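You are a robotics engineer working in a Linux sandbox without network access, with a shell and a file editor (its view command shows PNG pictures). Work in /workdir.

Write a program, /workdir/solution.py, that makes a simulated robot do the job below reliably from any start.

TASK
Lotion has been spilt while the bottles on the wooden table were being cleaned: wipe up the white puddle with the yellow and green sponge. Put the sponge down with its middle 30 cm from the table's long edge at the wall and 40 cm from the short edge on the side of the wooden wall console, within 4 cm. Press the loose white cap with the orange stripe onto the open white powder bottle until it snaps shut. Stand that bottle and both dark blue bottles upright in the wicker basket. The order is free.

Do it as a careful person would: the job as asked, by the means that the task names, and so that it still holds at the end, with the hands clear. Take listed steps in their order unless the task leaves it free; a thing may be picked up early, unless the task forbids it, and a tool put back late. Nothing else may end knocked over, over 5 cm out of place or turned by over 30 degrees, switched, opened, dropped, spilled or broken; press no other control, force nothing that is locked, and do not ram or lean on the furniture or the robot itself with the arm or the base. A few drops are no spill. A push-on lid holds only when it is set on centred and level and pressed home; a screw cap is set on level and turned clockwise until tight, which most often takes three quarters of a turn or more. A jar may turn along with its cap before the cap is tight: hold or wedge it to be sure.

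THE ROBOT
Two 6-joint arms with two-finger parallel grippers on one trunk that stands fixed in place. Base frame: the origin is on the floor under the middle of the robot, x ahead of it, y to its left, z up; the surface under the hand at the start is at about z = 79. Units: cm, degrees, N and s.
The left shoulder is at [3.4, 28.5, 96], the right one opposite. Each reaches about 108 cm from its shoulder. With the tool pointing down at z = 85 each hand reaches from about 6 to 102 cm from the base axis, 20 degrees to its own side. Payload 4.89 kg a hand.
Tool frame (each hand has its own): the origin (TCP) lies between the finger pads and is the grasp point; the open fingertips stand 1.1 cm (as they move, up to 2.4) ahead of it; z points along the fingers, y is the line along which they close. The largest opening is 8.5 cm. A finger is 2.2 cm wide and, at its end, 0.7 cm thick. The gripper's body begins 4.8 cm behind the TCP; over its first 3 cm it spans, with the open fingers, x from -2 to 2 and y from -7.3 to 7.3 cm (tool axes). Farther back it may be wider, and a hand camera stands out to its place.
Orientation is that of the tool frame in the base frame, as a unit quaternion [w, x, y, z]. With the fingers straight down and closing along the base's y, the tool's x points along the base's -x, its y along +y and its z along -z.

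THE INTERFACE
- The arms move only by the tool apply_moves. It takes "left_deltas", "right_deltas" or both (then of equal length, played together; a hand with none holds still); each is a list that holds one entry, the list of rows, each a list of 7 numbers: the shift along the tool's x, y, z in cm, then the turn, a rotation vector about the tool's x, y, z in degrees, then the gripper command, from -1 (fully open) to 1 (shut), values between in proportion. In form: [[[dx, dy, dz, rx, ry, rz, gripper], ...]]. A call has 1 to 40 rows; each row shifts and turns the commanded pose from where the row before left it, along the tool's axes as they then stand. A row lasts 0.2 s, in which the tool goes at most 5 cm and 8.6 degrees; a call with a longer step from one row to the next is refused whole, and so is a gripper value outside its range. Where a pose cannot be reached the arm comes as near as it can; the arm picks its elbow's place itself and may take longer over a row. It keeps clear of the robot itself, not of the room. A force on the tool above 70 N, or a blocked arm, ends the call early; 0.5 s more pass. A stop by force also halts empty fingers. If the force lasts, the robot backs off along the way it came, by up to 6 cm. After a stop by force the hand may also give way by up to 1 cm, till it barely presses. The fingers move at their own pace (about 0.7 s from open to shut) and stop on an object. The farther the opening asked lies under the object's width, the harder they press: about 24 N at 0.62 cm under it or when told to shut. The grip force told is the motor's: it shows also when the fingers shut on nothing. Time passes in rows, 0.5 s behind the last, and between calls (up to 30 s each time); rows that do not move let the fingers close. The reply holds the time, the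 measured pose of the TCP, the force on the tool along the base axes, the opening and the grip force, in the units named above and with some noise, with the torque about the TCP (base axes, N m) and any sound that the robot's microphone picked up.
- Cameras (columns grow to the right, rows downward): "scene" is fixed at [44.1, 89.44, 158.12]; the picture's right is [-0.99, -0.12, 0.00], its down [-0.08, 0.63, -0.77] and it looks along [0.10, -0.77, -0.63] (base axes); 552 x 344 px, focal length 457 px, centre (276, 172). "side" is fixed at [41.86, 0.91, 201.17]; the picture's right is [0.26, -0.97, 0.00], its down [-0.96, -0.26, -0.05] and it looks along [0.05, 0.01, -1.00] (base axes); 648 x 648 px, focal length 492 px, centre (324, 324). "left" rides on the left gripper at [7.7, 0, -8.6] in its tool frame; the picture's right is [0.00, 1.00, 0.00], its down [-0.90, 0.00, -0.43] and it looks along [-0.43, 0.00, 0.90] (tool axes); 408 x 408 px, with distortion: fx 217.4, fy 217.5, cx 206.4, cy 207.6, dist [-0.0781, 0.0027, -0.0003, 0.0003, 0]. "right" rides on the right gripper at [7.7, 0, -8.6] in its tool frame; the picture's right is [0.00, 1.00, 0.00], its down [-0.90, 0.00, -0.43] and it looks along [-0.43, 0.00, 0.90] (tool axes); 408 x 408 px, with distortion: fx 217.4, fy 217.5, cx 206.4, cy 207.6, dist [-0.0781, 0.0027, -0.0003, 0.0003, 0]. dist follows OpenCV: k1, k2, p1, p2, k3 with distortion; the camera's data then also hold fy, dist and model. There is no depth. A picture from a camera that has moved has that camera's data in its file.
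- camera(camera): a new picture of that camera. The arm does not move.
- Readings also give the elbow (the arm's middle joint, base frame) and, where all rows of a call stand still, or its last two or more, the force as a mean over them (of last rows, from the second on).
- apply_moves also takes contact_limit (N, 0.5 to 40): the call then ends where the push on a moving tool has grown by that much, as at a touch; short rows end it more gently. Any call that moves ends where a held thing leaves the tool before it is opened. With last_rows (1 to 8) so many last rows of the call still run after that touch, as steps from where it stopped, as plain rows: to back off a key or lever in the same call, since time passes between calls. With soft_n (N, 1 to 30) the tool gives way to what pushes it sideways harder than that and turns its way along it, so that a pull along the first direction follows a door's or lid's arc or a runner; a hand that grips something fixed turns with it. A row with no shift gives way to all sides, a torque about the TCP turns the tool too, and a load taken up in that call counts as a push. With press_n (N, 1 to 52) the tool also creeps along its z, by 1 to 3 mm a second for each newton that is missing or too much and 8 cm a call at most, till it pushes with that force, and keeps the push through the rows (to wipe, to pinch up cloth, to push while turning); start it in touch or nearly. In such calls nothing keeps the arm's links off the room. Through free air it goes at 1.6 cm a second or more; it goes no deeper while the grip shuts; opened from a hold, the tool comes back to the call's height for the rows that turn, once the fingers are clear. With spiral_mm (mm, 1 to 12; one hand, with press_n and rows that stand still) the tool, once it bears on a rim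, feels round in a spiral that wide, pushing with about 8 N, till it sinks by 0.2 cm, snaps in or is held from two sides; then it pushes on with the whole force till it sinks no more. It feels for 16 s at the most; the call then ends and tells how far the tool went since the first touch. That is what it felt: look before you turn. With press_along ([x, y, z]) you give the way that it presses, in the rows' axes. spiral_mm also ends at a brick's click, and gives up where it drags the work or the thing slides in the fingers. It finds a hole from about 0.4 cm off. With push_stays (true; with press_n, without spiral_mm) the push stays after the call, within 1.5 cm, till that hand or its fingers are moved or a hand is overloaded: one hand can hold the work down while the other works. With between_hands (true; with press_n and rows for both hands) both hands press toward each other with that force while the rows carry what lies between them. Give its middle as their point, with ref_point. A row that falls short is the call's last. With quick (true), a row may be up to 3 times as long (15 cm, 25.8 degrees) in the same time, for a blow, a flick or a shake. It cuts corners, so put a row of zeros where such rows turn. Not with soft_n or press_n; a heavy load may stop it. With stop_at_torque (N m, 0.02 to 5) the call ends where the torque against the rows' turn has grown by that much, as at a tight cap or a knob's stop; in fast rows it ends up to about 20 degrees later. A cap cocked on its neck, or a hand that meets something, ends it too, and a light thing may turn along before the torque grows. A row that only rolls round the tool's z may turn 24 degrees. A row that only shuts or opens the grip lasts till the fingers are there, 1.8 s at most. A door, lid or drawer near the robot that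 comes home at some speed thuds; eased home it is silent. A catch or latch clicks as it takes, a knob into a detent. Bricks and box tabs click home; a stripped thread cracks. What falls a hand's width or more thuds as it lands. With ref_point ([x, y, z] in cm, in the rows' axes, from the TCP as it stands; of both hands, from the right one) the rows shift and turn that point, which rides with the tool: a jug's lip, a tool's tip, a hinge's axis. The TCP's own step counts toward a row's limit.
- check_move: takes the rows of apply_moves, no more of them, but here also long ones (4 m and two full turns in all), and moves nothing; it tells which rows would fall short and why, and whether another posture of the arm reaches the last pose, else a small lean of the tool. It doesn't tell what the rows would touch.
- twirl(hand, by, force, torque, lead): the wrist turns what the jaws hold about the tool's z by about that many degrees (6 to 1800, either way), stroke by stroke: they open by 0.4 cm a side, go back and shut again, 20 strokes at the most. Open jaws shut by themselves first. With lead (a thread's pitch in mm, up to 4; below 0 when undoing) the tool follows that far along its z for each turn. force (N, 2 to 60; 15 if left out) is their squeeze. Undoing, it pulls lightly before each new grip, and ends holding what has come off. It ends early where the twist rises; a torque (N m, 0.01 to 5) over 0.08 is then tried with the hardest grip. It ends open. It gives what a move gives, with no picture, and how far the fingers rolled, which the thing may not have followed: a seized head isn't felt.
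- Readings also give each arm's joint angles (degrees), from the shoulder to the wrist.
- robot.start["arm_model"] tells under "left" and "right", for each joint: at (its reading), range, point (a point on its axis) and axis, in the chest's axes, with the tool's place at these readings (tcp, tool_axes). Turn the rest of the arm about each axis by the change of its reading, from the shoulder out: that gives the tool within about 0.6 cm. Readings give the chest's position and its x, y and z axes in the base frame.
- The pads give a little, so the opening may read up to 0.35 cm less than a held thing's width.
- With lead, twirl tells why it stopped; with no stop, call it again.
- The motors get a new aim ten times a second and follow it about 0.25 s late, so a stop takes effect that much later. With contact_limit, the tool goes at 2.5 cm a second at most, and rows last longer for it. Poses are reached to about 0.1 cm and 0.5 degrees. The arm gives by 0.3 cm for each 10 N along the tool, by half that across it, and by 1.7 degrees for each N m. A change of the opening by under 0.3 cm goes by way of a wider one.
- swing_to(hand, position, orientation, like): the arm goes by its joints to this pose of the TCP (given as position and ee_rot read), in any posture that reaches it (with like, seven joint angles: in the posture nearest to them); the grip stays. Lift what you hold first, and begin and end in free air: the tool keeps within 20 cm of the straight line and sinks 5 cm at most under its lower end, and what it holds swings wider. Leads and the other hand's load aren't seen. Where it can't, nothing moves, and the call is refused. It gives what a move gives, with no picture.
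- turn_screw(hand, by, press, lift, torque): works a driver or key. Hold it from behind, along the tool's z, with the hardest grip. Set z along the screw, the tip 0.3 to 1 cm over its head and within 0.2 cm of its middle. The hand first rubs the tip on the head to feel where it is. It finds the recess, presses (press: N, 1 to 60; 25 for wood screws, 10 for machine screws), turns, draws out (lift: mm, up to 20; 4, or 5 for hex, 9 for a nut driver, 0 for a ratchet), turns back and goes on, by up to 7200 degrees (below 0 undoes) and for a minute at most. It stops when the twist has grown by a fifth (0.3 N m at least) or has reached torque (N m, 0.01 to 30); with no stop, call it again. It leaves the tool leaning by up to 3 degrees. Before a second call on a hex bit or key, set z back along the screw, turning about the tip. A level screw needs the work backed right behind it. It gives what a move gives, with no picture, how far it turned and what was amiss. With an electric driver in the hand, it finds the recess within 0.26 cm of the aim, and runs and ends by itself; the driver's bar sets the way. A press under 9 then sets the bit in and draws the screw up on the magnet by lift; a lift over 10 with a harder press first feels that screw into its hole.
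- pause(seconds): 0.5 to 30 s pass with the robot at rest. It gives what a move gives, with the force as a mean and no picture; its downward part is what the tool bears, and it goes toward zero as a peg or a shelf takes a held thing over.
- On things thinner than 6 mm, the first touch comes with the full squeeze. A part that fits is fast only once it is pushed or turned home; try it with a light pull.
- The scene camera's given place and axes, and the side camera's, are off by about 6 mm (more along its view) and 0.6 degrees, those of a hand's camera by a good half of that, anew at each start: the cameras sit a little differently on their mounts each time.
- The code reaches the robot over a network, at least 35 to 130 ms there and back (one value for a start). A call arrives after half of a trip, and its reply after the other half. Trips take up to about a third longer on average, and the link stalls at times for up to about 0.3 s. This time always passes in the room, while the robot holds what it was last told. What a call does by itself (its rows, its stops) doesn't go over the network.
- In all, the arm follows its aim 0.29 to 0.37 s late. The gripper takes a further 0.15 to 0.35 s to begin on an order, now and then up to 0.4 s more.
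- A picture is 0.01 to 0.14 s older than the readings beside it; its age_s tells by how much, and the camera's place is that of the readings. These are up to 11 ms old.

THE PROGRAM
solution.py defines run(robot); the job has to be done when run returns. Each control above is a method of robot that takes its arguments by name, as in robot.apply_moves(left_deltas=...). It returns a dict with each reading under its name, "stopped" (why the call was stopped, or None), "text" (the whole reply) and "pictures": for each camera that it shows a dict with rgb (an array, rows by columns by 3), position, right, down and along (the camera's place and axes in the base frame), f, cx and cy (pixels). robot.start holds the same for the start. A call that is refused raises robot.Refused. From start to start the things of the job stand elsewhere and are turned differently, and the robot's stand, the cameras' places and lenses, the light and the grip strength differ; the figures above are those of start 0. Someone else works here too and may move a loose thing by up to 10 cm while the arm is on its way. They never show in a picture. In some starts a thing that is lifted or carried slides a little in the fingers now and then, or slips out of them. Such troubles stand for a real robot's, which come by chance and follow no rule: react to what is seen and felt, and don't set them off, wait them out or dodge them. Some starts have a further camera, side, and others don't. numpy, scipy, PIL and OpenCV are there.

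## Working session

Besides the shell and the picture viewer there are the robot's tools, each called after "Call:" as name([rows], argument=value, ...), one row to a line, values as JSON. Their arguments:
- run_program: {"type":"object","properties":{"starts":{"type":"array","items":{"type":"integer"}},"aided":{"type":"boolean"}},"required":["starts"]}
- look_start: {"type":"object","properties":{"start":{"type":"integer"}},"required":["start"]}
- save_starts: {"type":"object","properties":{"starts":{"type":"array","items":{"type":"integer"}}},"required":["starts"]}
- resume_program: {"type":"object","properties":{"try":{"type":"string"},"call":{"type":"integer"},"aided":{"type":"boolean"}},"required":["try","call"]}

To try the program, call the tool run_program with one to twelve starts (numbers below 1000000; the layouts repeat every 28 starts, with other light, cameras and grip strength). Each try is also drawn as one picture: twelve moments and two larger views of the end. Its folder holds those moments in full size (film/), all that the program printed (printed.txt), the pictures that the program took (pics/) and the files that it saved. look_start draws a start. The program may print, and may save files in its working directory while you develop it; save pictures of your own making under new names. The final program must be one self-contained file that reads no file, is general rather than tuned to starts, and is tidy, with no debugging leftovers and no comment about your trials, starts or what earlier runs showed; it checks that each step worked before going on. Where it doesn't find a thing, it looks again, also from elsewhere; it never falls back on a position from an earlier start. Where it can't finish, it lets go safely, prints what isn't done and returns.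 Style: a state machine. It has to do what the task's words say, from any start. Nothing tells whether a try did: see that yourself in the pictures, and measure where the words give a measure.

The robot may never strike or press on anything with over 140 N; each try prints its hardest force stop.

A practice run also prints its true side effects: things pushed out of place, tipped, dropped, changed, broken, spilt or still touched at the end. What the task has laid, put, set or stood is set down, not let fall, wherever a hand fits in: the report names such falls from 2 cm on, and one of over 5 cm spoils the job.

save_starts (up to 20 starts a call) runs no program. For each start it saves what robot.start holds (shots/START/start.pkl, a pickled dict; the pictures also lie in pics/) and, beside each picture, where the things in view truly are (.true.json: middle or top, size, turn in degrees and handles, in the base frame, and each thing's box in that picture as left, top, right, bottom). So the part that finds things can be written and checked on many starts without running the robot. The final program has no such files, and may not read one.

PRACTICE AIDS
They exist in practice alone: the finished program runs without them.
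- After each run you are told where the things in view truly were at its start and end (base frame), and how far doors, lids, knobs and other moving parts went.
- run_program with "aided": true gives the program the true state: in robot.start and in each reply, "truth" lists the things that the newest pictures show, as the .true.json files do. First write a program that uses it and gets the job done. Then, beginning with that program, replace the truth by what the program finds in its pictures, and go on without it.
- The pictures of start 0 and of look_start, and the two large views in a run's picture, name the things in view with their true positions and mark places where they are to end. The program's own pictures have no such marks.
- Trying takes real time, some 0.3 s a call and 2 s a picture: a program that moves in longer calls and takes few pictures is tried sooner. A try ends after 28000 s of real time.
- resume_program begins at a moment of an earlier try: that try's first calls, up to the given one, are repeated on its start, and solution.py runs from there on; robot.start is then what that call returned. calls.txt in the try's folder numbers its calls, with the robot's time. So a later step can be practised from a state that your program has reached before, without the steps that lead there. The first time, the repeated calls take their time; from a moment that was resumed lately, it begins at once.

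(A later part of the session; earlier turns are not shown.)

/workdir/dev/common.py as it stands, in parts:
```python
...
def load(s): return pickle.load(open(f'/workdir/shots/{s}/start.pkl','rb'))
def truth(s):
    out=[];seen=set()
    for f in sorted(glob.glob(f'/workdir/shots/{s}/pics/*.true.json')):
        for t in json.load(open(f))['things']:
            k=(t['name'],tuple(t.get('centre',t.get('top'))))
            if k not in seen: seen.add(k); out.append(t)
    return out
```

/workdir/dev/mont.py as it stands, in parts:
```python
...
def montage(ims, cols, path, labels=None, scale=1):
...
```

View /workdir/dev/m1.png

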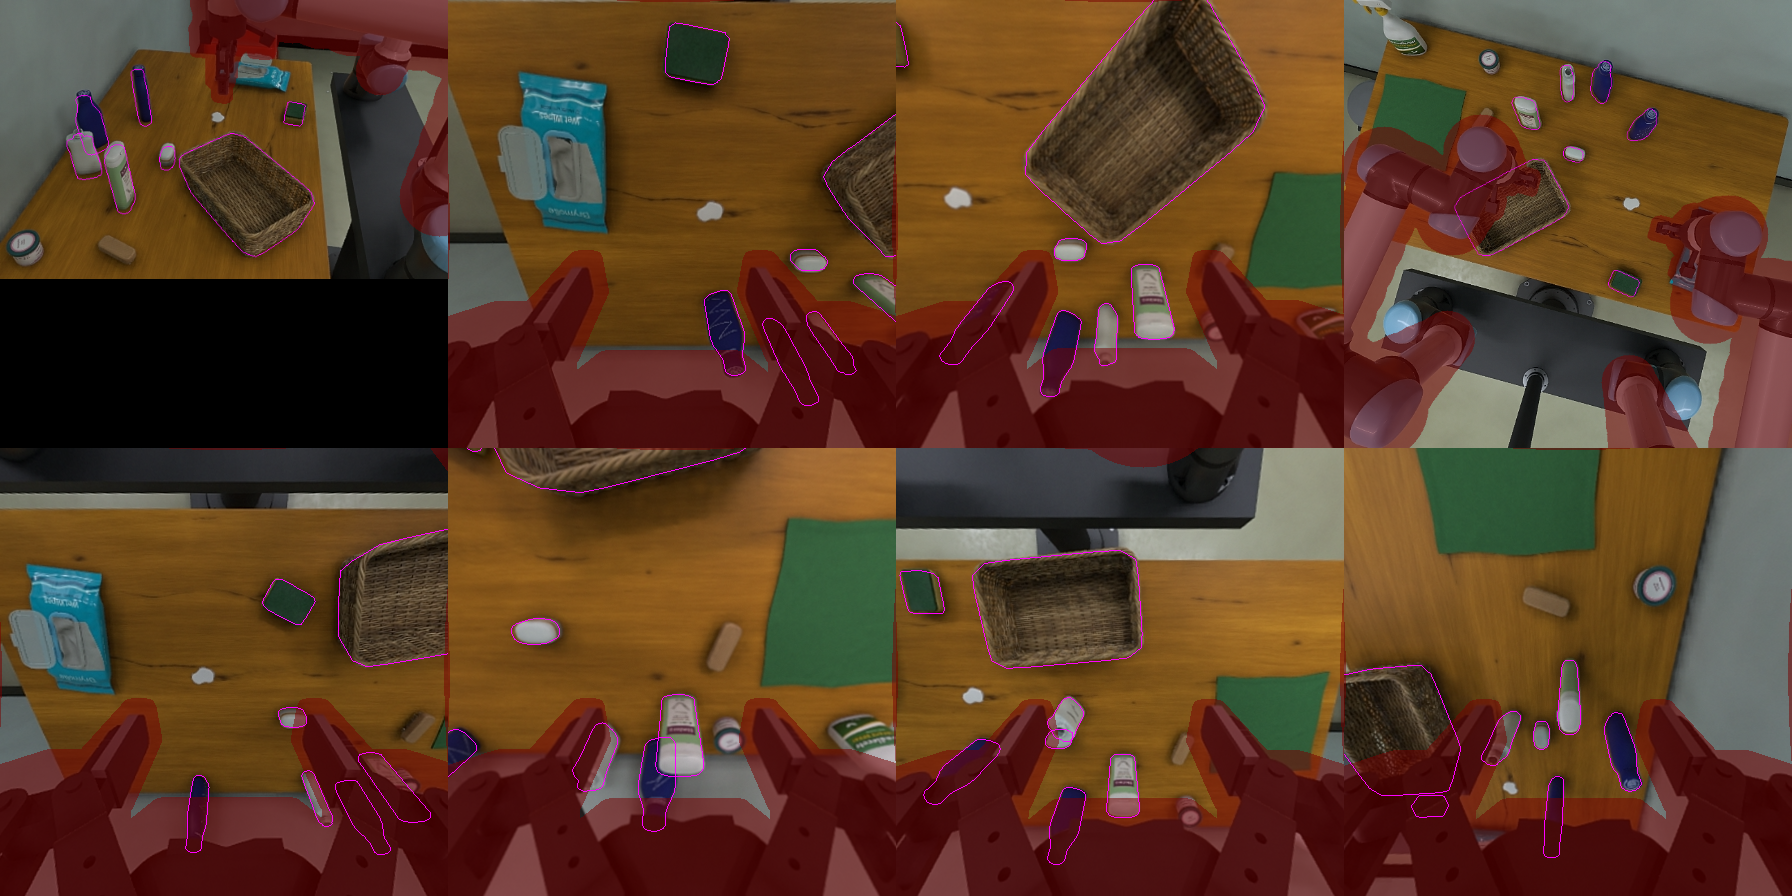

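```bash
cd /workdir; ls; ls dev dev/src runs; cat dev/src/10_head.py dev/src/20_shapes.py
```

```text
dev
pics
runs
shots
solution.py
start0
dev:
cols.pkl
common.py
data.py
e1.py
e2.py
e3.py
e4.py
e5.py
geo.py
lib0.py
m1.png
m2.png
m3.png
mont.py
src
t_col.py

dev/src:
10_head.py
20_shapes.py
30_arm.py
40_view.py

runs:
003_start0
004_start8
005_start36
006_start36
007_start36
008_start36
009_start58
009_start59
009_start60
009_start62
009_start65
009_start66
"""Wipe up the lotion, cap the powder bottle and stand three bottles in the basket.

The program keeps a model of the table (World), made by fitting known shapes to camera pictures
(Eyes), plans collision-free moves in that model (Planner), plays them (Body) and works through
the job as a state machine (Job). Units are cm, degrees and N; places are in the base frame.
"""
import itertools
from collections import namedtuple

import cv2
import numpy as np
from scipy import ndimage
from scipy.spatial.transform import Rotation

HANDS = ("left", "right")
SIDE = {"left": 1.0, "right": -1.0}
UP = np.array([0.0, 0.0, 1.0])

TABLE_Z = 79.0
TABLE_SIZE = (80.0, 150.0)
BASKET_FLOOR = 0.8
SPONGE_FROM_WALL, SPONGE_FROM_END = 30.0, 40.0


class Trouble(Exception):
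    """A step did not go as planned; the state machine looks again and decides anew."""


# ------------------------------------------------------------------ geometry

def wrap(angle, period=360.0):
    return (angle + period / 2) % period - period / 2


def heading(vector):
    return np.degrees(np.arctan2(vector[..., 1], vector[..., 0]))


def flat(angle):
    """The level unit vector with this heading."""
    return np.array([np.cos(np.radians(angle)), np.sin(np.radians(angle)), 0.0])


def turn(axis, angle):
    """Rotation matrix about x (0), y (1) or z (2); a stack of them for an array of angles."""
    c, s = np.cos(np.radians(angle)), np.sin(np.radians(angle))
    i, j = (axis + 1) % 3, (axis + 2) % 3
    out = np.zeros(np.shape(c) + (3, 3))
    out[..., axis, axis] = 1
    out[..., i, i], out[..., i, j], out[..., j, i], out[..., j, j] = c, -s, s, c
    return out


def frame(rotation, position):
    out = np.zeros(np.shape(rotation)[:-2] + (4, 4))
    out[..., :3, :3], out[..., :3, 3], out[..., 3, 3] = rotation, position, 1
    return out


def inverse(pose):
    return frame(pose[:3, :3].T, -pose[:3, :3].T @ pose[:3, 3])


def apply(pose, points):
    """Points of a frame in the base frame; a stack of frames gives a stack of point sets."""
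    return points @ np.swapaxes(pose[..., :3, :3], -1, -2) + pose[..., None, :3, 3]


def shifted(pose, shift):
    return frame(pose[:3, :3], pose[:3, 3] + shift)


def rotation_of(vector):
    return cv2.Rodrigues(np.radians(np.asarray(vector, float)))[0]


def angle_between(a, b):
    return np.degrees(np.arccos(np.clip(a @ b, -1, 1)))


def tool_pose(position, azimuth, tilt=0.0, roll=0.0):
    """Tool frame with the fingers down, leaning by tilt toward azimuth, the camera behind them."""
    lean = turn(2, azimuth) @ turn(0, roll) @ turn(1, -np.asarray(tilt))
    return frame(lean * [-1, 1, -1], position)


def tool_angles(pose):
    """Azimuth, tilt and roll that tool_pose needs for this orientation."""
    lean = pose[:3, :3] * [-1, 1, -1]
    return np.degrees([np.arctan2(-lean[0, 1], lean[1, 1]), np.arctan2(lean[2, 0], lean[2, 2]),
                       np.arcsin(np.clip(lean[2, 1], -1, 1))])


# ------------------------------------------------------------------ the things

def ring(z, a, b, power, count=32):
    """A rounded oblong with half-axes a and b at height z."""
    t = (np.arange(count) + 0.5) * 2 * np.pi / count
    c, s = np.cos(t), np.sin(t)
    r = (np.abs(c) ** power + np.abs(s) ** power) ** (-1 / power)
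    return np.stack([a * r * c, b * r * s, np.full(count, z)], 1)


class Shape:
    """A solid made of convex parts, each a stack of sections (z, a, b, power), its foot at z = 0."""

    def __init__(self, name, colour, *parts):
        self.name, self.colour = name, colour
        self.parts = [np.vstack([ring(*section) for section in part]) for part in parts]
        self.corners = np.vstack(self.parts)
        self.profile = np.array([section for part in parts for section in part], float)
        self.height = self.profile[-1, 0]
        self.half = np.append(self.profile[:, 1:3].max(0), self.height / 2)
        levels = np.linspace(0, self.height, int(self.height / 1.5) + 2)
        self.skin = np.vstack([ring(z, *self.section(z), count=16) for z in levels])
        grid = np.mgrid[-17:17.1, -11:11.1, 0.5:20].reshape(3, -1).T
        self.cells = grid[self.distance(grid) < 0]

    def section(self, z):
        return [np.interp(z, self.profile[:, 0], self.profile[:, k]) for k in (1, 2, 3)]

    def distance(self, points):
        """Roughly the signed distance of points (in the shape's frame) from its surface."""
        x, y, z = np.moveaxis(np.abs(points - [0, 0, self.height / 2]), -1, 0)
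        a, b, power = self.section(points[..., 2])
        corner = b * np.minimum(1, (2 / power) ** 0.8)
        u, v = x - a + corner, y - b + corner
        side = np.hypot(np.maximum(u, 0), np.maximum(v, 0)) + np.minimum(np.maximum(u, v), 0) - corner
        end = z - self.height / 2
        return np.hypot(np.maximum(side, 0), np.maximum(end, 0)) + np.minimum(np.maximum(side, end), 0)


SHOULDER = 13.0
CAP_SECTIONS = [(0, 3.5, 2.04, 2.8), (2.9, 3.5, 2.04, 2.8), (3.5, 3.35, 1.92, 2.8), (3.9, 2.9, 1.6, 2.8),
                (4.1, 2.0, 1.0, 2.8)]
POWDER_PARTS = ([(0, 3.3, 1.8, 2.8), (0.5, 3.6, 2.05, 2.8), (3, 3.65, 2.1, 2.8), (10, 3.3, 1.95, 2.8)],
                [(10, 3.3, 1.95, 2.8), (12.7, 3.5, 2.04, 2.8), (SHOULDER, 3.4, 1.95, 2.8)])

CAP = Shape("cap", "white", CAP_SECTIONS)
POWDER = Shape("powder bottle", "white", *POWDER_PARTS, [(SHOULDER + 0.01, 1.3, 1.3, 2), (14.7, 1.3, 1.3, 2)])
CAPPED = Shape("capped powder bottle", "white", *POWDER_PARTS,
               [(SHOULDER + 0.01 + z, *rest) for z, *rest in CAP_SECTIONS])
BLUE = Shape("blue bottle", "blue",
             [(0, 3.4, 1.85, 2.7), (0.5, 3.75, 2.15, 2.7), (2, 3.85, 2.2, 2.7), (12, 3.85, 2.2, 2.7),
              (13.5, 3.55, 2.18, 2.5), (16, 2.4, 2.05, 2.1)],
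             [(16, 2.4, 2.05, 2.1), (17.2, 2.0, 2.0, 2)],
             [(17.2, 2.0, 2.0, 2), (19.4, 2.0, 2.0, 2), (19.6, 1.8, 1.8, 2)])
GREEN = Shape("green bottle", "pale", [(0, 3.3, 1.7, 3), (0.6, 3.65, 1.95, 3), (18.2, 3.65, 1.95, 3),
                                       (18.8, 3.3, 1.7, 3)])
SPONGE = Shape("sponge", "sponge", [(0, 4.7, 3.2, 9), (3.2, 4.7, 3.2, 9)])
BASKET = Shape("basket", "wicker", [(0, 15.0, 9.0, 9), (10.3, 17.0, 11.0, 9), (11.0, 16.6, 10.6, 9)])
BASKET_WALL = 1.4

# How a thing can rest: the turn that takes it from upright to that way of lying.
RESTS = {"upright": np.eye(3), "flat": turn(0, 90), "edge": turn(1, 90), "inverted": turn(0, 180)}


def resting(shape, x, y, yaw, rest="upright", ground=TABLE_Z):
    """Pose of a shape that rests on the ground with its middle over (x, y)."""
    rotation = turn(2, yaw) @ RESTS[rest]
    middle = rotation[:, 2] * shape.half[2]
    return frame(rotation, [x - middle[0], y - middle[1], ground - (shape.corners @ rotation[2]).min()])


class Thing:
    """A shape at a pose."""

    def __init__(self, shape, pose):
        self.shape, self.pose = shape, pose

    @property
    def middle(self):
        return self.pose[:3, 3] + self.pose[:3, 2] * self.shape.half[2]

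    @property
    def yaw(self):
        return heading(self.pose[:3, 0])

    @property
    def lean(self):
        return angle_between(self.pose[:3, 2], UP)

    @property
    def upright(self):
        return self.lean < 12

    def parts(self):
        return [apply(self.pose, part) for part in self.shape.parts]

    def local(self, points):
        return (points - self.pose[:3, 3]) @ self.pose[:3, :3]

    def distance(self, points):
        local = self.local(points)
        outer = self.shape.distance(local)
        if self.shape is not BASKET:
            return outer
        at_wall = np.minimum(local, [np.inf, np.inf, BASKET.height - 1])
        a, b, _ = BASKET.section(at_wall[..., 2])
        inner = np.minimum(np.minimum(a - np.abs(local[..., 0]), b - np.abs(local[..., 1])),
                           (a + b - 2.2 - np.abs(local[..., 0]) - np.abs(local[..., 1])) / np.sqrt(2))
        above = np.maximum(local[..., 2] - BASKET.height, 0)
        return np.maximum(outer, np.hypot(np.maximum(inner - BASKET_WALL, 0), above) - 1e-3)

    def holds(self, point):
        """Whether the point lies within this thing's outline as seen from above."""
        return bool((np.abs(self.local(point)[:2]) < self.shape.half[:2] - 1.5).all())
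```

```bash
cd /workdir; cat dev/src/30_arm.py dev/src/40_view.py dev/data.py dev/common.py dev/mont.py dev/geo.py
```

```text
# ------------------------------------------------------------------ the arms

UPPER_ARM, FOREARM, WRIST_OFFSET, WRIST_LINK, TOOL_LENGTH = 42.5, 39.2, 13.4, 10.0, 24.21
JOINT_LOW = np.array([-160, -85, 12, -58, 14, -168])
JOINT_HIGH = np.array([160, 105, 158, 265, 166, 168])
OPEN = 8.5
CAMERA_IN_TOOL = np.array([7.7, 0.0, -8.6])
CAMERA_SLANT = 25.5


def arm_base(hand):
    return np.array([6.0, 42.0 * SIDE[hand], 96.0])


def solve_arm(hand, poses):
    """Elbow-up inverse kinematics for a stack of tool poses.

    Gives the joint angles, whether they are within reach and range, and the links as
    (start, end, radius). The right arm is the mirror image of the left one.
    """
    mirror = np.array([1, SIDE[hand], 1])
    x, z = poses[:, :3, 0] * mirror, poses[:, :3, 2] * mirror
    wrist = (poses[:, :3, 3] - arm_base(hand)) * mirror - TOOL_LENGTH * z
    radius = np.hypot(wrist[:, 0], wrist[:, 1])
    swing = np.arctan2(wrist[:, 1], wrist[:, 0]) + np.arcsin(np.minimum(WRIST_OFFSET / radius, 1))
    out = np.stack([np.cos(swing), np.sin(swing), 0 * swing], 1)
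    across = np.cross(UP, out)
    link = np.cross(z, across)
    link /= np.linalg.norm(link, axis=1, keepdims=True) + 1e-9
    end = wrist - WRIST_LINK * link
    reach = (end * out).sum(1)
    bend = np.arccos(np.clip((reach ** 2 + end[:, 2] ** 2 - UPPER_ARM ** 2 - FOREARM ** 2)
                             / (2 * UPPER_ARM * FOREARM), -1, 1))
    lift = np.arctan2(reach, end[:, 2]) - np.arctan2(FOREARM * np.sin(bend), UPPER_ARM + FOREARM * np.cos(bend))
    pitch = np.arctan2(-link[:, 2], (link * out).sum(1))
    joints = np.degrees(np.stack([-swing, lift, bend, lift + bend - pitch,
                                  np.arccos(np.clip(-(across * z).sum(1), -1, 1)),
                                  np.arctan2((np.cross(link, x) * z).sum(1), -(link * x).sum(1))], 1))
    good = ((joints > JOINT_LOW) & (joints < JOINT_HIGH)).all(1) & (radius > 19)
    elbow = UPPER_ARM * (out * np.sin(lift)[:, None] + UP * np.cos(lift)[:, None])
    links = [(-13.8 * across, elbow - 13.8 * across, 5.8), (elbow - 15 * across, elbow, 6.2),
             (elbow - 0.7 * across, end + 12.7 * across, 4.6), (end + 15 * across, end, 4.8),
             (end - 2.5 * link, wrist, 4.6), (wrist - 2.5 * z, wrist + 11 * z, 4.4)]
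    return joints, good, [(a * mirror + arm_base(hand), b * mirror + arm_base(hand), r) for a, b, r in links]


def link_balls(links):
    """Centres (pose, ball, 3) and radii of balls that fill the links."""
    counts = (10, 3, 10, 4, 4, 4)
    centres = [a[:, None] + (b - a)[:, None] * np.linspace(0, 1, n)[:, None] for (a, b, _), n in zip(links, counts)]
    return np.concatenate(centres, 1), np.repeat([r for _, _, r in links], counts)


def finger_reach(gap):
    """How far the fingertips stand ahead of the TCP at this opening."""
    return np.interp(gap, [0, 2, 4, 6.4, OPEN], [2.4, 2.35, 2.15, 1.7, 1.1])


def gripper_blocks(gap):
    """The gripper as blocks in the tool frame, each given by two cross-sections (x0, x1, y0, y1, z)."""
    g, tip = gap / 2, finger_reach(gap)
    knuckle = 5.9 + 0.16 * gap
    finger = [((-1.1, 1.1, g, g + 0.8, tip), (-1.1, 1.1, g, g + 1.25, tip - 3.8)),
              ((-1.4, 1.4, g + 0.2, g + 2.3, tip - 3.8), (-1.9, 1.9, g - 0.2, g + 3.0, tip - 5.0)),
              ((-1.9, 1.9, g - 0.2, g + 3.0, tip - 5.0), (-1.9, 1.9, 1.0, knuckle, -8.3))]
    other = [tuple((x0, x1, -y1, -y0, z) for x0, x1, y0, y1, z in block) for block in finger]
    body = [((-1.8, 1.8, -1.8, 1.8, -4.8), (-2, 2, -4.2, 4.2, -7.5)),
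            ((-2, 2, -4.2, 4.2, -7.5), (-3.6, 3.6, -3.8, 3.8, -9.6)),
            ((-3.6, 3.6, -3.8, 3.8, -9.6), (-3.6, 3.6, -3.6, 3.6, -14.2)),
            ((-5.8, -3.2, -2.2, 2.2, -7.6), (-5.8, -3.2, -2.2, 2.2, -12.5)),
            ((5.9, 9.2, -1.7, 1.7, -7.7), (4.0, 10.2, -1.7, 1.7, -12.3))]
    return finger + other + body


def block_points(block, counts=(2, 2, 2)):
    """A grid of points on the faces of a block."""
    u, v, w = (g.ravel() for g in np.meshgrid(*(np.linspace(0, 1, n) for n in counts)))
    x0, x1, y0, y1, z = (np.outer(block[0], 1 - w) + np.outer(block[1], w))
    points = np.stack([x0 + (x1 - x0) * u, y0 + (y1 - y0) * v, z], 1)
    return points[(u % 1 == 0) | (v % 1 == 0) | (w % 1 == 0)]


def gripper_points(gap):
    counts = [(3, 2, 4), (3, 3, 2), (3, 3, 3)] * 2 + [(3, 4, 3), (4, 4, 2), (4, 4, 3), (2, 3, 3), (3, 3, 3)]
    return np.vstack([block_points(block, n) for block, n in zip(gripper_blocks(gap), counts)])


# ------------------------------------------------------------------ pictures

class View:
    """One picture as a pinhole camera sees it, with the robot itself masked out."""

    def __init__(self, name, picture, mount, tools, gaps):
        self.name, self.mount, self.tool = name, mount, tools.get(name)
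        self.given = frame(np.array([picture[k] for k in ("right", "down", "along")], float).T, picture["position"])
        self.focal = float(picture["f"])
        self.centre = np.array([picture["cx"], picture["cy"]], float) - 0.5
        rgb = np.ascontiguousarray(picture["rgb"][..., :3])
        inside = np.ones(rgb.shape[:2], np.uint8)
        if picture.get("dist") is not None:
            border = 20
            lens = np.array([[self.focal, 0, self.centre[0]], [0, picture.get("fy", self.focal), self.centre[1]],
                             [0, 0, 1]])
            self.centre += border
            ideal = np.array([[self.focal, 0, self.centre[0]], [0, self.focal, self.centre[1]], [0, 0, 1]])
            size = (rgb.shape[1] + 2 * border, rgb.shape[0] + 2 * border)
            maps = cv2.initUndistortRectifyMap(lens, np.array(picture["dist"], float), None, ideal, size, cv2.CV_32F)
            rgb = cv2.remap(rgb, *maps, cv2.INTER_CUBIC, borderMode=cv2.BORDER_REPLICATE)
            inside = cv2.remap(inside, *maps, cv2.INTER_NEAREST)
        self.rgb, self.size = rgb, rgb.shape[:2]
        self.open = (inside > 0) & ~self.robot_mask(tools, gaps)
        self.colours = sort_colours(rgb, self.open)

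    @property
    def pose(self):
        return self.given @ frame(rotation_of(self.mount[3:]), self.mount[:3])

    def project(self, points):
        """Pixel places and depths of points."""
        pose = self.pose
        local = (points - pose[:3, 3]) @ pose[:3, :3]
        depth = np.maximum(local[..., 2], 0.5)
        return local[..., :2] * (self.focal / depth)[..., None] + self.centre, local[..., 2]

    def lookup(self, image, points):
        """What an image of this view holds where the points appear; 0 outside of it."""
        pixels, depth = self.project(points)
        return self.at(image, pixels) * (depth > 1)

    def at(self, image, pixels):
        column, row = np.moveaxis(np.rint(np.clip(pixels, -1, 5000)).astype(np.intp), -1, 0)
        inside = (column >= 0) & (column < self.size[1]) & (row >= 0) & (row < self.size[0])
        return image[row * inside, column * inside] * inside

    def on_level(self, pixels, z):
        """Where the rays through these pixels meet the level z."""
        pose = self.pose
        rays = np.append((pixels - self.centre) / self.focal, np.ones(pixels.shape[:-1] + (1,)), -1) @ pose[:3, :3].T
        return pose[:3, 3] + rays * ((z - pose[2, 3]) / np.minimum(rays[..., 2], -1e-3))[..., None]

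    def silhouette(self, parts, grow=0):
        """Mask of the convex hulls of these sets of points."""
        mask = np.zeros(self.size, np.uint8)
        for part in parts:
            pixels, depth = self.project(part)
            if depth.max() > 1:
                hull = cv2.convexHull(np.rint(np.clip(pixels, -4000, 4000) * 16).astype(np.int32))
                cv2.fillConvexPoly(mask, hull, 1, shift=4)
        return grown(mask, grow)

    def robot_mask(self, tools, gaps):
        mask = np.zeros(self.size, np.uint8)
        for hand, tool in tools.items():
            own = hand == self.name
            blocks = gripper_blocks(gaps[hand])[:8 if own else None]
            mask |= self.silhouette([apply(tool, block_points(block)) for block in blocks], 9 if own else 6)
            centres, radii = link_balls(solve_arm(hand, tool[None])[2])
            pixels, depths = self.project(centres[0])
            for pixel, depth, radius in zip(pixels, depths, radii + 1.8):
                if depth > 1.5 * radius and np.abs(pixel).max() < 3000:
                    slant = np.sqrt(1 + ((pixel - self.centre) ** 2).sum() / self.focal ** 2)
                    cv2.circle(mask, tuple(map(int, pixel)), int(self.focal * radius * slant / depth), 1, -1)
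        return mask > 0


def grown(mask, pixels):
    """A mask made wider (or narrower, below 0) by that many pixels."""
    if pixels:
        disc = cv2.getStructuringElement(cv2.MORPH_ELLIPSE, (2 * abs(pixels) + 1,) * 2)
        mask = (cv2.dilate if pixels > 0 else cv2.erode)(mask.astype(np.uint8), disc)
    return mask > 0


import sys,glob,pickle,json,numpy as np,cv2,os
sys.path.insert(0,'/workdir/dev')
from common import load,truth
from mont import montage
def source(upto=99):
    return ''.join(open(f).read() for f in sorted(glob.glob('/workdir/dev/src/*.py')) if int(os.path.basename(f)[:2])<=upto)
def tools_of(r):
    from scipy.spatial.transform import Rotation
    T={}
    for h in('left','right'):
        w,x,y,z=r[h+'_ee_rot']; M=np.eye(4); M[:3,:3]=Rotation.from_quat([x,y,z,w]).as_matrix(); M[:3,3]=r[h+'_position']; T[h]=M
    return T,{h:r[h+'_finger_gap'] for h in T}
GREENS={}
def layout(s):
    "true things of a layout as (kind,x,y,yaw)"
    s%=28; T=truth(s)+(truth(s+28) if s<12 else [])
    f='/workdir/dev/extra.json'
    if os.path.exists(f): T+=json.load(open(f)).get(str(s),[])
    out={}; tab=[t for t in T if t['name']=='wooden table'][0]['top']
    for t in T:
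        k={7.7:'blue',7.4:'green',7.3:'powder',34.0:'basket'}.get(t.get('size',[0])[0])
        if t['name']=='flip lid': k='green'; t=dict(t,yaw=-90)
        if t['name']=='sponge':
            c=np.array(t['corners'])[:,:2]; e=np.roll(c,1,0)-c; e=e[np.argmax(np.hypot(*e.T))]; k='sponge'; t=dict(t,yaw=np.degrees(np.arctan2(e[1],e[0])))
        if k: out[k,round(t['centre'][0]),round(t['centre'][1])]=(k,*t['centre'][:2],t['yaw'])
    return list(out.values())+[('cap',tab[0]+7,tab[1]-3,-90)],tab
import pickle, json, glob, os, numpy as np
def load(s): return pickle.load(open(f'/workdir/shots/{s}/start.pkl','rb'))
def truth(s):
    out=[];seen=set()
    for f in sorted(glob.glob(f'/workdir/shots/{s}/pics/*.true.json')):
        for t in json.load(open(f))['things']:
            k=(t['name'],tuple(t.get('centre',t.get('top'))))
            if k not in seen: seen.add(k); out.append(t)
    return out
import cv2, numpy as np
def montage(ims, cols, path, labels=None, scale=1):
    ims=[cv2.resize(i,None,fx=scale,fy=scale,interpolation=cv2.INTER_AREA if scale<1 else cv2.INTER_CUBIC) if scale!=1 else i.copy() for i in ims]
    h=max(i.shape[0] for i in ims); w=max(i.shape[1] for i in ims)
    rows=(len(ims)+cols-1)//cols
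    out=np.zeros((rows*h,cols*w,3),np.uint8)
    for k,i in enumerate(ims):
        if i.ndim==2: i=np.dstack([i]*3)
        i=np.ascontiguousarray(i)
        if labels: cv2.putText(i,str(labels[k]),(4,18),0,0.6,(255,255,0),2)
        out[k//cols*h:k//cols*h+i.shape[0],k%cols*w:k%cols*w+i.shape[1]]=i
    cv2.imwrite(path,out[...,::-1])
import numpy as np, cv2, pickle
def proj(p,X):
    d=np.asarray(X,float)-p['position']; z=d@p['along']; x=d@p['right']/z; y=d@p['down']/z
    if 'dist' in p:
        k1,k2,p1,p2,k3=p['dist']; r=x*x+y*y; s=1+r*(k1+r*k2); x,y=x*s+2*p1*x*y+p2*(r+2*x*x),y*s+p1*(r+2*y*y)+2*p2*x*y
    return np.stack([p['f']*x+p['cx'],p.get('fy',p['f'])*y+p['cy']],-1)
def grid(p,o,a,b,ra,rb,ppc=20):
    "picture rectified on a plane, with 1 cm ticks"
    A=np.arange(ra[0],ra[1],1/ppc); B=np.arange(rb[1],rb[0],-1/ppc)
    X=np.array(o)+A[None,:,None]*np.array(a)+B[:,None,None]*np.array(b)
    uv=(proj(p,X)-0.5).astype(np.float32)
    im=cv2.remap(p['rgb'],uv[...,0],uv[...,1],cv2.INTER_CUBIC)
    im=(255*(im/255.)**0.6).astype(np.uint8)
    for i in range(int(np.ceil(ra[0])),int(ra[1])+1):
        for j in range(int(np.ceil(rb[0])),int(rb[1])+1):
            cv2.circle(im,(int((i-ra[0])*ppc),int((rb[1]-j)*ppc)),2 if i%5==0 and j%5==0 else 1,(255,0,0) if i%5==0 or j%5==0 else (255,255,0),-1)
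    return im
```

```bash
cd /workdir; cat dev/lib0.py; cat solution.py | tail -60
```

```text
import numpy as np, pickle, time
from scipy.spatial.transform import Rotation as Rot
def pose(r,h):
    w,x,y,z=r[h+'_ee_rot']; return np.array(r[h+'_position'],float),Rot.from_quat([x,y,z,w]).as_matrix()
def tool(az,tilt,flip=False):
    R=Rot.from_euler('z',az,degrees=True).as_matrix()@Rot.from_euler('y',-tilt,degrees=True).as_matrix()@np.diag([-1.,1,-1])
    return R@np.diag([-1.,-1,1]) if flip else R
def ik(h,p,R):
    s=1 if h=='left' else -1
    M=np.diag([1,s,1.]); p=M@p; x=M@R[:,0]; z=M@R[:,2]
    W=p-24.21*z; d=W-[6,42,96]; rho=np.hypot(d[0],d[1])
    if rho<14: return None
    hd=np.arctan2(d[1],d[0])+np.arcsin(13.4/rho)
    e=np.array([np.cos(hd),np.sin(hd),0]);u=np.array([-e[1],e[0],0])
    a=np.cross(z,u); a/=np.linalg.norm(a)
    q5=np.arccos(-u@z); b=np.arctan2(-a[2],a@e)
    v=d-10*a; r=v@e; c=(r*r+v[2]**2-42.5**2-39.2**2)/(2*42.5*39.2)
    if abs(c)>1: return None
    q3=np.arccos(c); q2=np.arctan2(r,v[2])-np.arctan2(39.2*np.sin(q3),42.5+39.2*np.cos(q3))
    q6=np.arctan2(np.cross(-a,x)@-z,-a@x)
    return np.degrees([-hd,q2,q3,q2+q3-b,q5,q6])
class Bot:
    def __init__(s,robot):
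        s.robot=robot; s.r=robot.start; s.g={h:(-1 if s.r[h+'_finger_gap']>8.3 else 1) for h in('left','right')}; s.pics=[]; s.cmd={h:pose(s.r,h) for h in('left','right')}; s.truth=robot.start.get('truth')
    def pose(s,h): return s.cmd[h]
    def rows(s,h,p1,R1,step=4,turn=7):
        p,R=s.pose(h)
        if R1 is None: R1=R
        rv=Rot.from_matrix(R.T@R1).as_rotvec(); p1=np.array(p1,float)
        n=int(max(1,np.ceil(np.linalg.norm(p1-p)/step),np.ceil(np.degrees(np.linalg.norm(rv))/turn)))
        out=[]
        for i in range(n):
            Ri=R@Rot.from_rotvec(rv*i/n).as_matrix()
            out.append([*map(float,Ri.T@(p1-p)/n),*map(float,np.degrees(rv)/n),s.g[h]])
        return out
    def go(s,h,p1,R1=None,step=4,turn=7,still=2,**kw):
        rows=s.rows(h,p1,R1,step,turn)+[[0,0,0,0,0,0,s.g[h]]]*still
        s.cmd[h]=(np.array(p1,float),s.cmd[h][1] if R1 is None else R1)
        for i in range(0,len(rows),40):
            s.r=s.robot.apply_moves(**{h+'_deltas':[rows[i:i+40]]},**kw)
            if s.r['stopped']: s.cmd[h]=pose(s.r,h); break
        s.say(h,'go')
        return s.r
    def say(s,h,tag):
        r=s.r; print(tag,h,r['time'],r[h+'_position'],'F',r.get(h+'_mean force',r[h+'_force']),'T',r[h+'_wrist_torque'],'gap',r[h+'_finger_gap'],r[h+'_grip_force'],r['stopped'] or '',{k:v for k,v in r.items() if not k.startswith(('left','right','chest','t','pictures','stopped'))} or '')
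    def by(s,h,d,**kw): return s.go(h,s.pose(h)[0]+d,**kw)
    def grip(s,h,g):
        s.g[h]=g; s.r=s.robot.apply_moves(**{h+'_deltas':[[[0,0,0,0,0,0,g]]]}); s.say(h,'grip')
    def swing(s,h,p,R):
        q=ik(h,np.array(p,float),R); x,y,z,w=Rot.from_matrix(R).as_quat()
        s.r=s.robot.swing_to(hand=h,position=list(map(float,p)),orientation=[w,x,y,z],like=[q[0],q[1],0,*q[2:]])
        s.cmd[h]=(np.array(p,float),R); print('swing',h,np.round(q,1),s.r[h+'_joint angles'])
    def pic(s,c,tag=''):
        r=s.robot.camera(camera=c); p=dict(r['pictures'][c]); p['cam']=c; p['tag']=tag; p['truth']=r.get('truth')
        p['read']={k:v for k,v in s.r.items() if k not in('pictures','truth','text')}
        s.pics.append(p); return p
    def save(s): pickle.dump(s.pics,open('pics.pkl','wb'))
def cam_pose(target,az,elev,dist,flip=False):
    "tool pose whose camera looks at target from dist, view direction az, elev below the horizon"
    tilt=90-elev+(25.5 if flip else -25.5)
    R=tool(az,tilt,flip); al=R@np.array([-0.4304,0,0.9026])
    return np.array(target)-dist*al-R@np.array([7.7,0,-8.6]),R
    def __init__(s,robot):
        s.robot=robot; s.r=robot.start; s.g={h:(-1 if s.r[h+'_finger_gap']>8.3 else 1) for h in('left','right')}; s.pics=[]; s.cmd={h:pose(s.r,h) for h in('left','right')}; s.truth=robot.start.get('truth')
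    def pose(s,h): return s.cmd[h]
    def rows(s,h,p1,R1,step=4,turn=7):
        p,R=s.pose(h)
        if R1 is None: R1=R
        rv=Rot.from_matrix(R.T@R1).as_rotvec(); p1=np.array(p1,float)
        n=int(max(1,np.ceil(np.linalg.norm(p1-p)/step),np.ceil(np.degrees(np.linalg.norm(rv))/turn)))
        out=[]
        for i in range(n):
            Ri=R@Rot.from_rotvec(rv*i/n).as_matrix()
            out.append([*map(float,Ri.T@(p1-p)/n),*map(float,np.degrees(rv)/n),s.g[h]])
        return out
    def go(s,h,p1,R1=None,step=4,turn=7,still=2,**kw):
        rows=s.rows(h,p1,R1,step,turn)+[[0,0,0,0,0,0,s.g[h]]]*still
        s.cmd[h]=(np.array(p1,float),s.cmd[h][1] if R1 is None else R1)
        for i in range(0,len(rows),40):
            s.r=s.robot.apply_moves(**{h+'_deltas':[rows[i:i+40]]},**kw)
            if s.r['stopped']: s.cmd[h]=pose(s.r,h); break
        s.say(h,'go')
        return s.r
    def say(s,h,tag):
        r=s.r; print(tag,h,r['time'],r[h+'_position'],'F',r.get(h+'_mean force',r[h+'_force']),'T',r[h+'_wrist_torque'],'gap',r[h+'_finger_gap'],r[h+'_grip_force'],r['stopped'] or '',{k:v for k,v in r.items() if not k.startswith(('left','right','chest','t','pictures','stopped'))} or '')
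    def by(s,h,d,**kw): return s.go(h,s.pose(h)[0]+d,**kw)
    def grip(s,h,g):
        s.g[h]=g; s.r=s.robot.apply_moves(**{h+'_deltas':[[[0,0,0,0,0,0,g]]]}); s.say(h,'grip')
    def swing(s,h,p,R):
        q=ik(h,np.array(p,float),R); x,y,z,w=Rot.from_matrix(R).as_quat()
        s.r=s.robot.swing_to(hand=h,position=list(map(float,p)),orientation=[w,x,y,z],like=[q[0],q[1],0,*q[2:]])
        s.cmd[h]=(np.array(p,float),R); print('swing',h,np.round(q,1),s.r[h+'_joint angles'])
    def pic(s,c,tag=''):
        r=s.robot.camera(camera=c); p=dict(r['pictures'][c]); p['cam']=c; p['tag']=tag; p['truth']=r.get('truth')
        p['read']={k:v for k,v in s.r.items() if k not in('pictures','truth','text')}
        s.pics.append(p); return p
    def save(s): pickle.dump(s.pics,open('pics.pkl','wb'))
def cam_pose(target,az,elev,dist,flip=False):
    "tool pose whose camera looks at target from dist, view direction az, elev below the horizon"
    tilt=90-elev+(25.5 if flip else -25.5)
    R=tool(az,tilt,flip); al=R@np.array([-0.4304,0,0.9026])
    return np.array(target)-dist*al-R@np.array([7.7,0,-8.6]),R
def both(b,tl,tr):
    rows={}
    for h,(p,R) in (('left',tl),('right',tr)):
        rows[h]=b.rows(h,p,R,4.5,8); b.cmd[h]=(np.array(p,float),R)
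    n=max(map(len,rows.values()))+2
    b.r=b.robot.apply_moves(**{h+'_deltas':[r+[[0,0,0,0,0,0,-1]]*(n-len(r))] for h,r in rows.items()})
    if b.r['stopped']: print(b.r['stopped'])
    for h in rows:
        if np.abs(pose(b.r,h)[0]-b.cmd[h][0]).max()>0.7: b.say(h,'SHORT')
def at(cam,az,tilt):
    R=tool(az,tilt); return np.array(cam)-R@np.array([7.7,0,-8.6]),R
def run(robot):
    b=Bot(robot)
    try:
        for (l,r) in [(((40,25,137),0,-12),((40,-30,137),0,-12)),(((64,25,132),0,8),((64,-28,132),0,8)),(((80,48,128),-90,0),((80,-48,128),90,0))]:
            both(b,at(*l),at(*r)); b.pic('left','s'); b.pic('right','s')
        both(b,at((78,22,122),-60,-5),at((45,-62,128),45,10)); b.pic('left','s'); b.pic('right','s')
        both(b,at((45,62,128),-45,10),at((78,-22,122),60,-5)); b.pic('left','s'); b.pic('right','s')
        b.pic('scene','s')
    finally: b.save()
```

View /workdir/start0/pics/000_side.png

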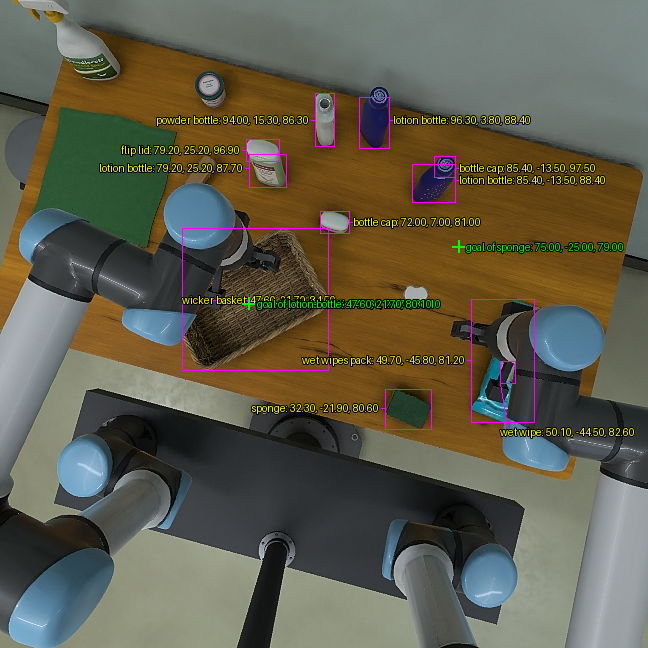

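```bash
cd /workdir/dev; cat > t_m.py <<'E'
from data import *
P=pickle.load(open(sys.argv[1]+'/pics.pkl','rb'))
print([(p['cam'],p['tag']) for p in P])
montage([p['rgb'][:408,:408] if p['cam']!='scene' else cv2.resize(p['rgb'],(408,254)) for p in P][:12],4,'m1.png',list(range(12)))
E
python t_m.py ../runs/009_start59; python - <<'E'
import sys; sys.path.insert(0,'/workdir/dev')
from data import *
r=load(0); print(r.keys()); print({k:(v.keys()) for k,v in r['pictures'].items()})
for t in truth(0): print(t)
E
```

```text
[('left', 's'), ('right', 's'), ('left', 's'), ('right', 's'), ('left', 's'), ('right', 's'), ('left', 's'), ('right', 's'), ('left', 's'), ('right', 's'), ('scene', 's')]
dict_keys(['stopped', 'text', 'time', 'left_position', 'left_ee_rot', 'left_force', 'left_wrist_torque', 'left_finger_gap', 'left_grip_force', 'left_joint angles', 'left_elbow', 'right_position', 'right_ee_rot', 'right_force', 'right_wrist_torque', 'right_finger_gap', 'right_grip_force', 'right_joint angles', 'right_elbow', 'chest position', 'chest axes', 'pictures', 'arm_model'])
{'scene': dict_keys(['position', 'right', 'down', 'along', 'f', 'cx', 'cy', 'age_s', 'rgb']), 'right': dict_keys(['position', 'right', 'down', 'along', 'f', 'cx', 'cy', 'fy', 'dist', 'model', 'age_s', 'rgb']), 'left': dict_keys(['position', 'right', 'down', 'along', 'f', 'cx', 'cy', 'fy', 'dist', 'model', 'age_s', 'rgb']), 'side': dict_keys(['position', 'right', 'down', 'along', 'f', 'cx', 'cy', 'age_s', 'rgb'])}
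{'name': 'sponge', 'centre': [32.3, -21.9, 80.6], 'corners': [[36.0, -18.0, 80.7], [30.0, -17.0, 79.3], [28.6, -25.9, 79.3], [34.6, -26.8, 79.3]], 'top_z': 82.2, 'box': [-15, 18, 23, 69]}
{'name': 'wooden table', 'top': [65.0, 10.0, 79.0], 'size': [146.0, 76.0], 'yaw': -90.0}
{'name': 'powder bottle', 'centre': [94.0, 15.3, 86.3], 'size': [7.3, 4.2, 14.7], 'yaw': 23.0, 'tilt': 0, 'foot_top_z': [79.0, 93.7], 'box': [178, 283, 203, 342]}
{'name': 'wicker basket', 'centre': [47.6, 21.7, 84.5], 'size': [34.0, 22.0, 11.0], 'yaw': 133.0, 'tilt': 0, 'foot_top_z': [79.0, 90.0], 'box': [109, -15, 346, 225]}
{'name': 'lotion bottle', 'centre': [96.3, 3.8, 88.4], 'size': [7.7, 4.4, 18.8], 'yaw': 50.0, 'tilt': 0, 'foot_top_z': [79.0, 97.8], 'box': [129, 289, 167, 356]}
{'name': 'lotion bottle', 'centre': [85.4, -13.5, 88.4], 'size': [7.7, 4.4, 18.8], 'yaw': -64.0, 'tilt': 0, 'foot_top_z': [79.0, 97.8], 'box': [47, 259, 95, 309]}
{'name': 'flip lid', 'centre': [79.2, 25.2, 96.9], 'handles': [[77.1, 25.2, 97.3]], 'moves': 'turns', 'axis': [0.0, 1.0, 0.0], 'pivot': [81.2, 25.2, 96.2], 'now': -0.0, 'shut_open': [0.0, 150.0], 'box': [219, 297, 257, 317]}
{'name': 'wet wipe', 'centre': [50.1, -44.5, 82.6], 'corners': [[56.6, -39.7, 82.7], [45.4, -40.7, 83.1], [44.2, -47.3, 83.2], [55.1, -48.3, 83.9]], 'top_z': 83.9, 'own_corners': [[44.1, -41.8, 81.6], [56.2, -43.3, 81.6], [56.6, -39.7, 82.7], [45.4, -40.7, 83.1]], 'lies_open': 0.47}
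{'name': 'lotion bottle', 'centre': [79.2, 25.2, 87.7], 'size': [7.4, 3.9, 17.4], 'yaw': -90.0, 'tilt': 0, 'foot_top_z': [79.0, 96.4], 'box': [215, 245, 257, 303]}
{'name': 'wet wipes pack', 'centre': [49.7, -45.8, 81.2], 'size': [29.2, 14.0, 4.4], 'yaw': -7.0, 'tilt': 0, 'foot_top_z': [79.0, 83.4]}
{'name': 'wipes lid', 'centre': [48.9, -52.1, 84.5], 'handles': [[48.5, -55.3, 85.5]], 'moves': 'turns', 'axis': [0.99, -0.12, 0.0], 'pivot': [49.3, -48.9, 83.6], 'now': 163.2, 'shut_open': [0.0, 172.0]}
{'name': 'bottle cap', 'centre': [85.4, -13.5, 97.5], 'size': [4.1, 4.0, 2.2], 'yaw': -64.0, 'tilt': 0, 'foot_top_z': [96.4, 98.6]}
{'name': 'bottle cap', 'centre': [72.0, 7.0, 81.0], 'size': [7.0, 4.1, 4.1], 'yaw': -90.0, 'tilt': 0, 'foot_top_z': [79.0, 83.1], 'box': [139, 219, 171, 241]}
```

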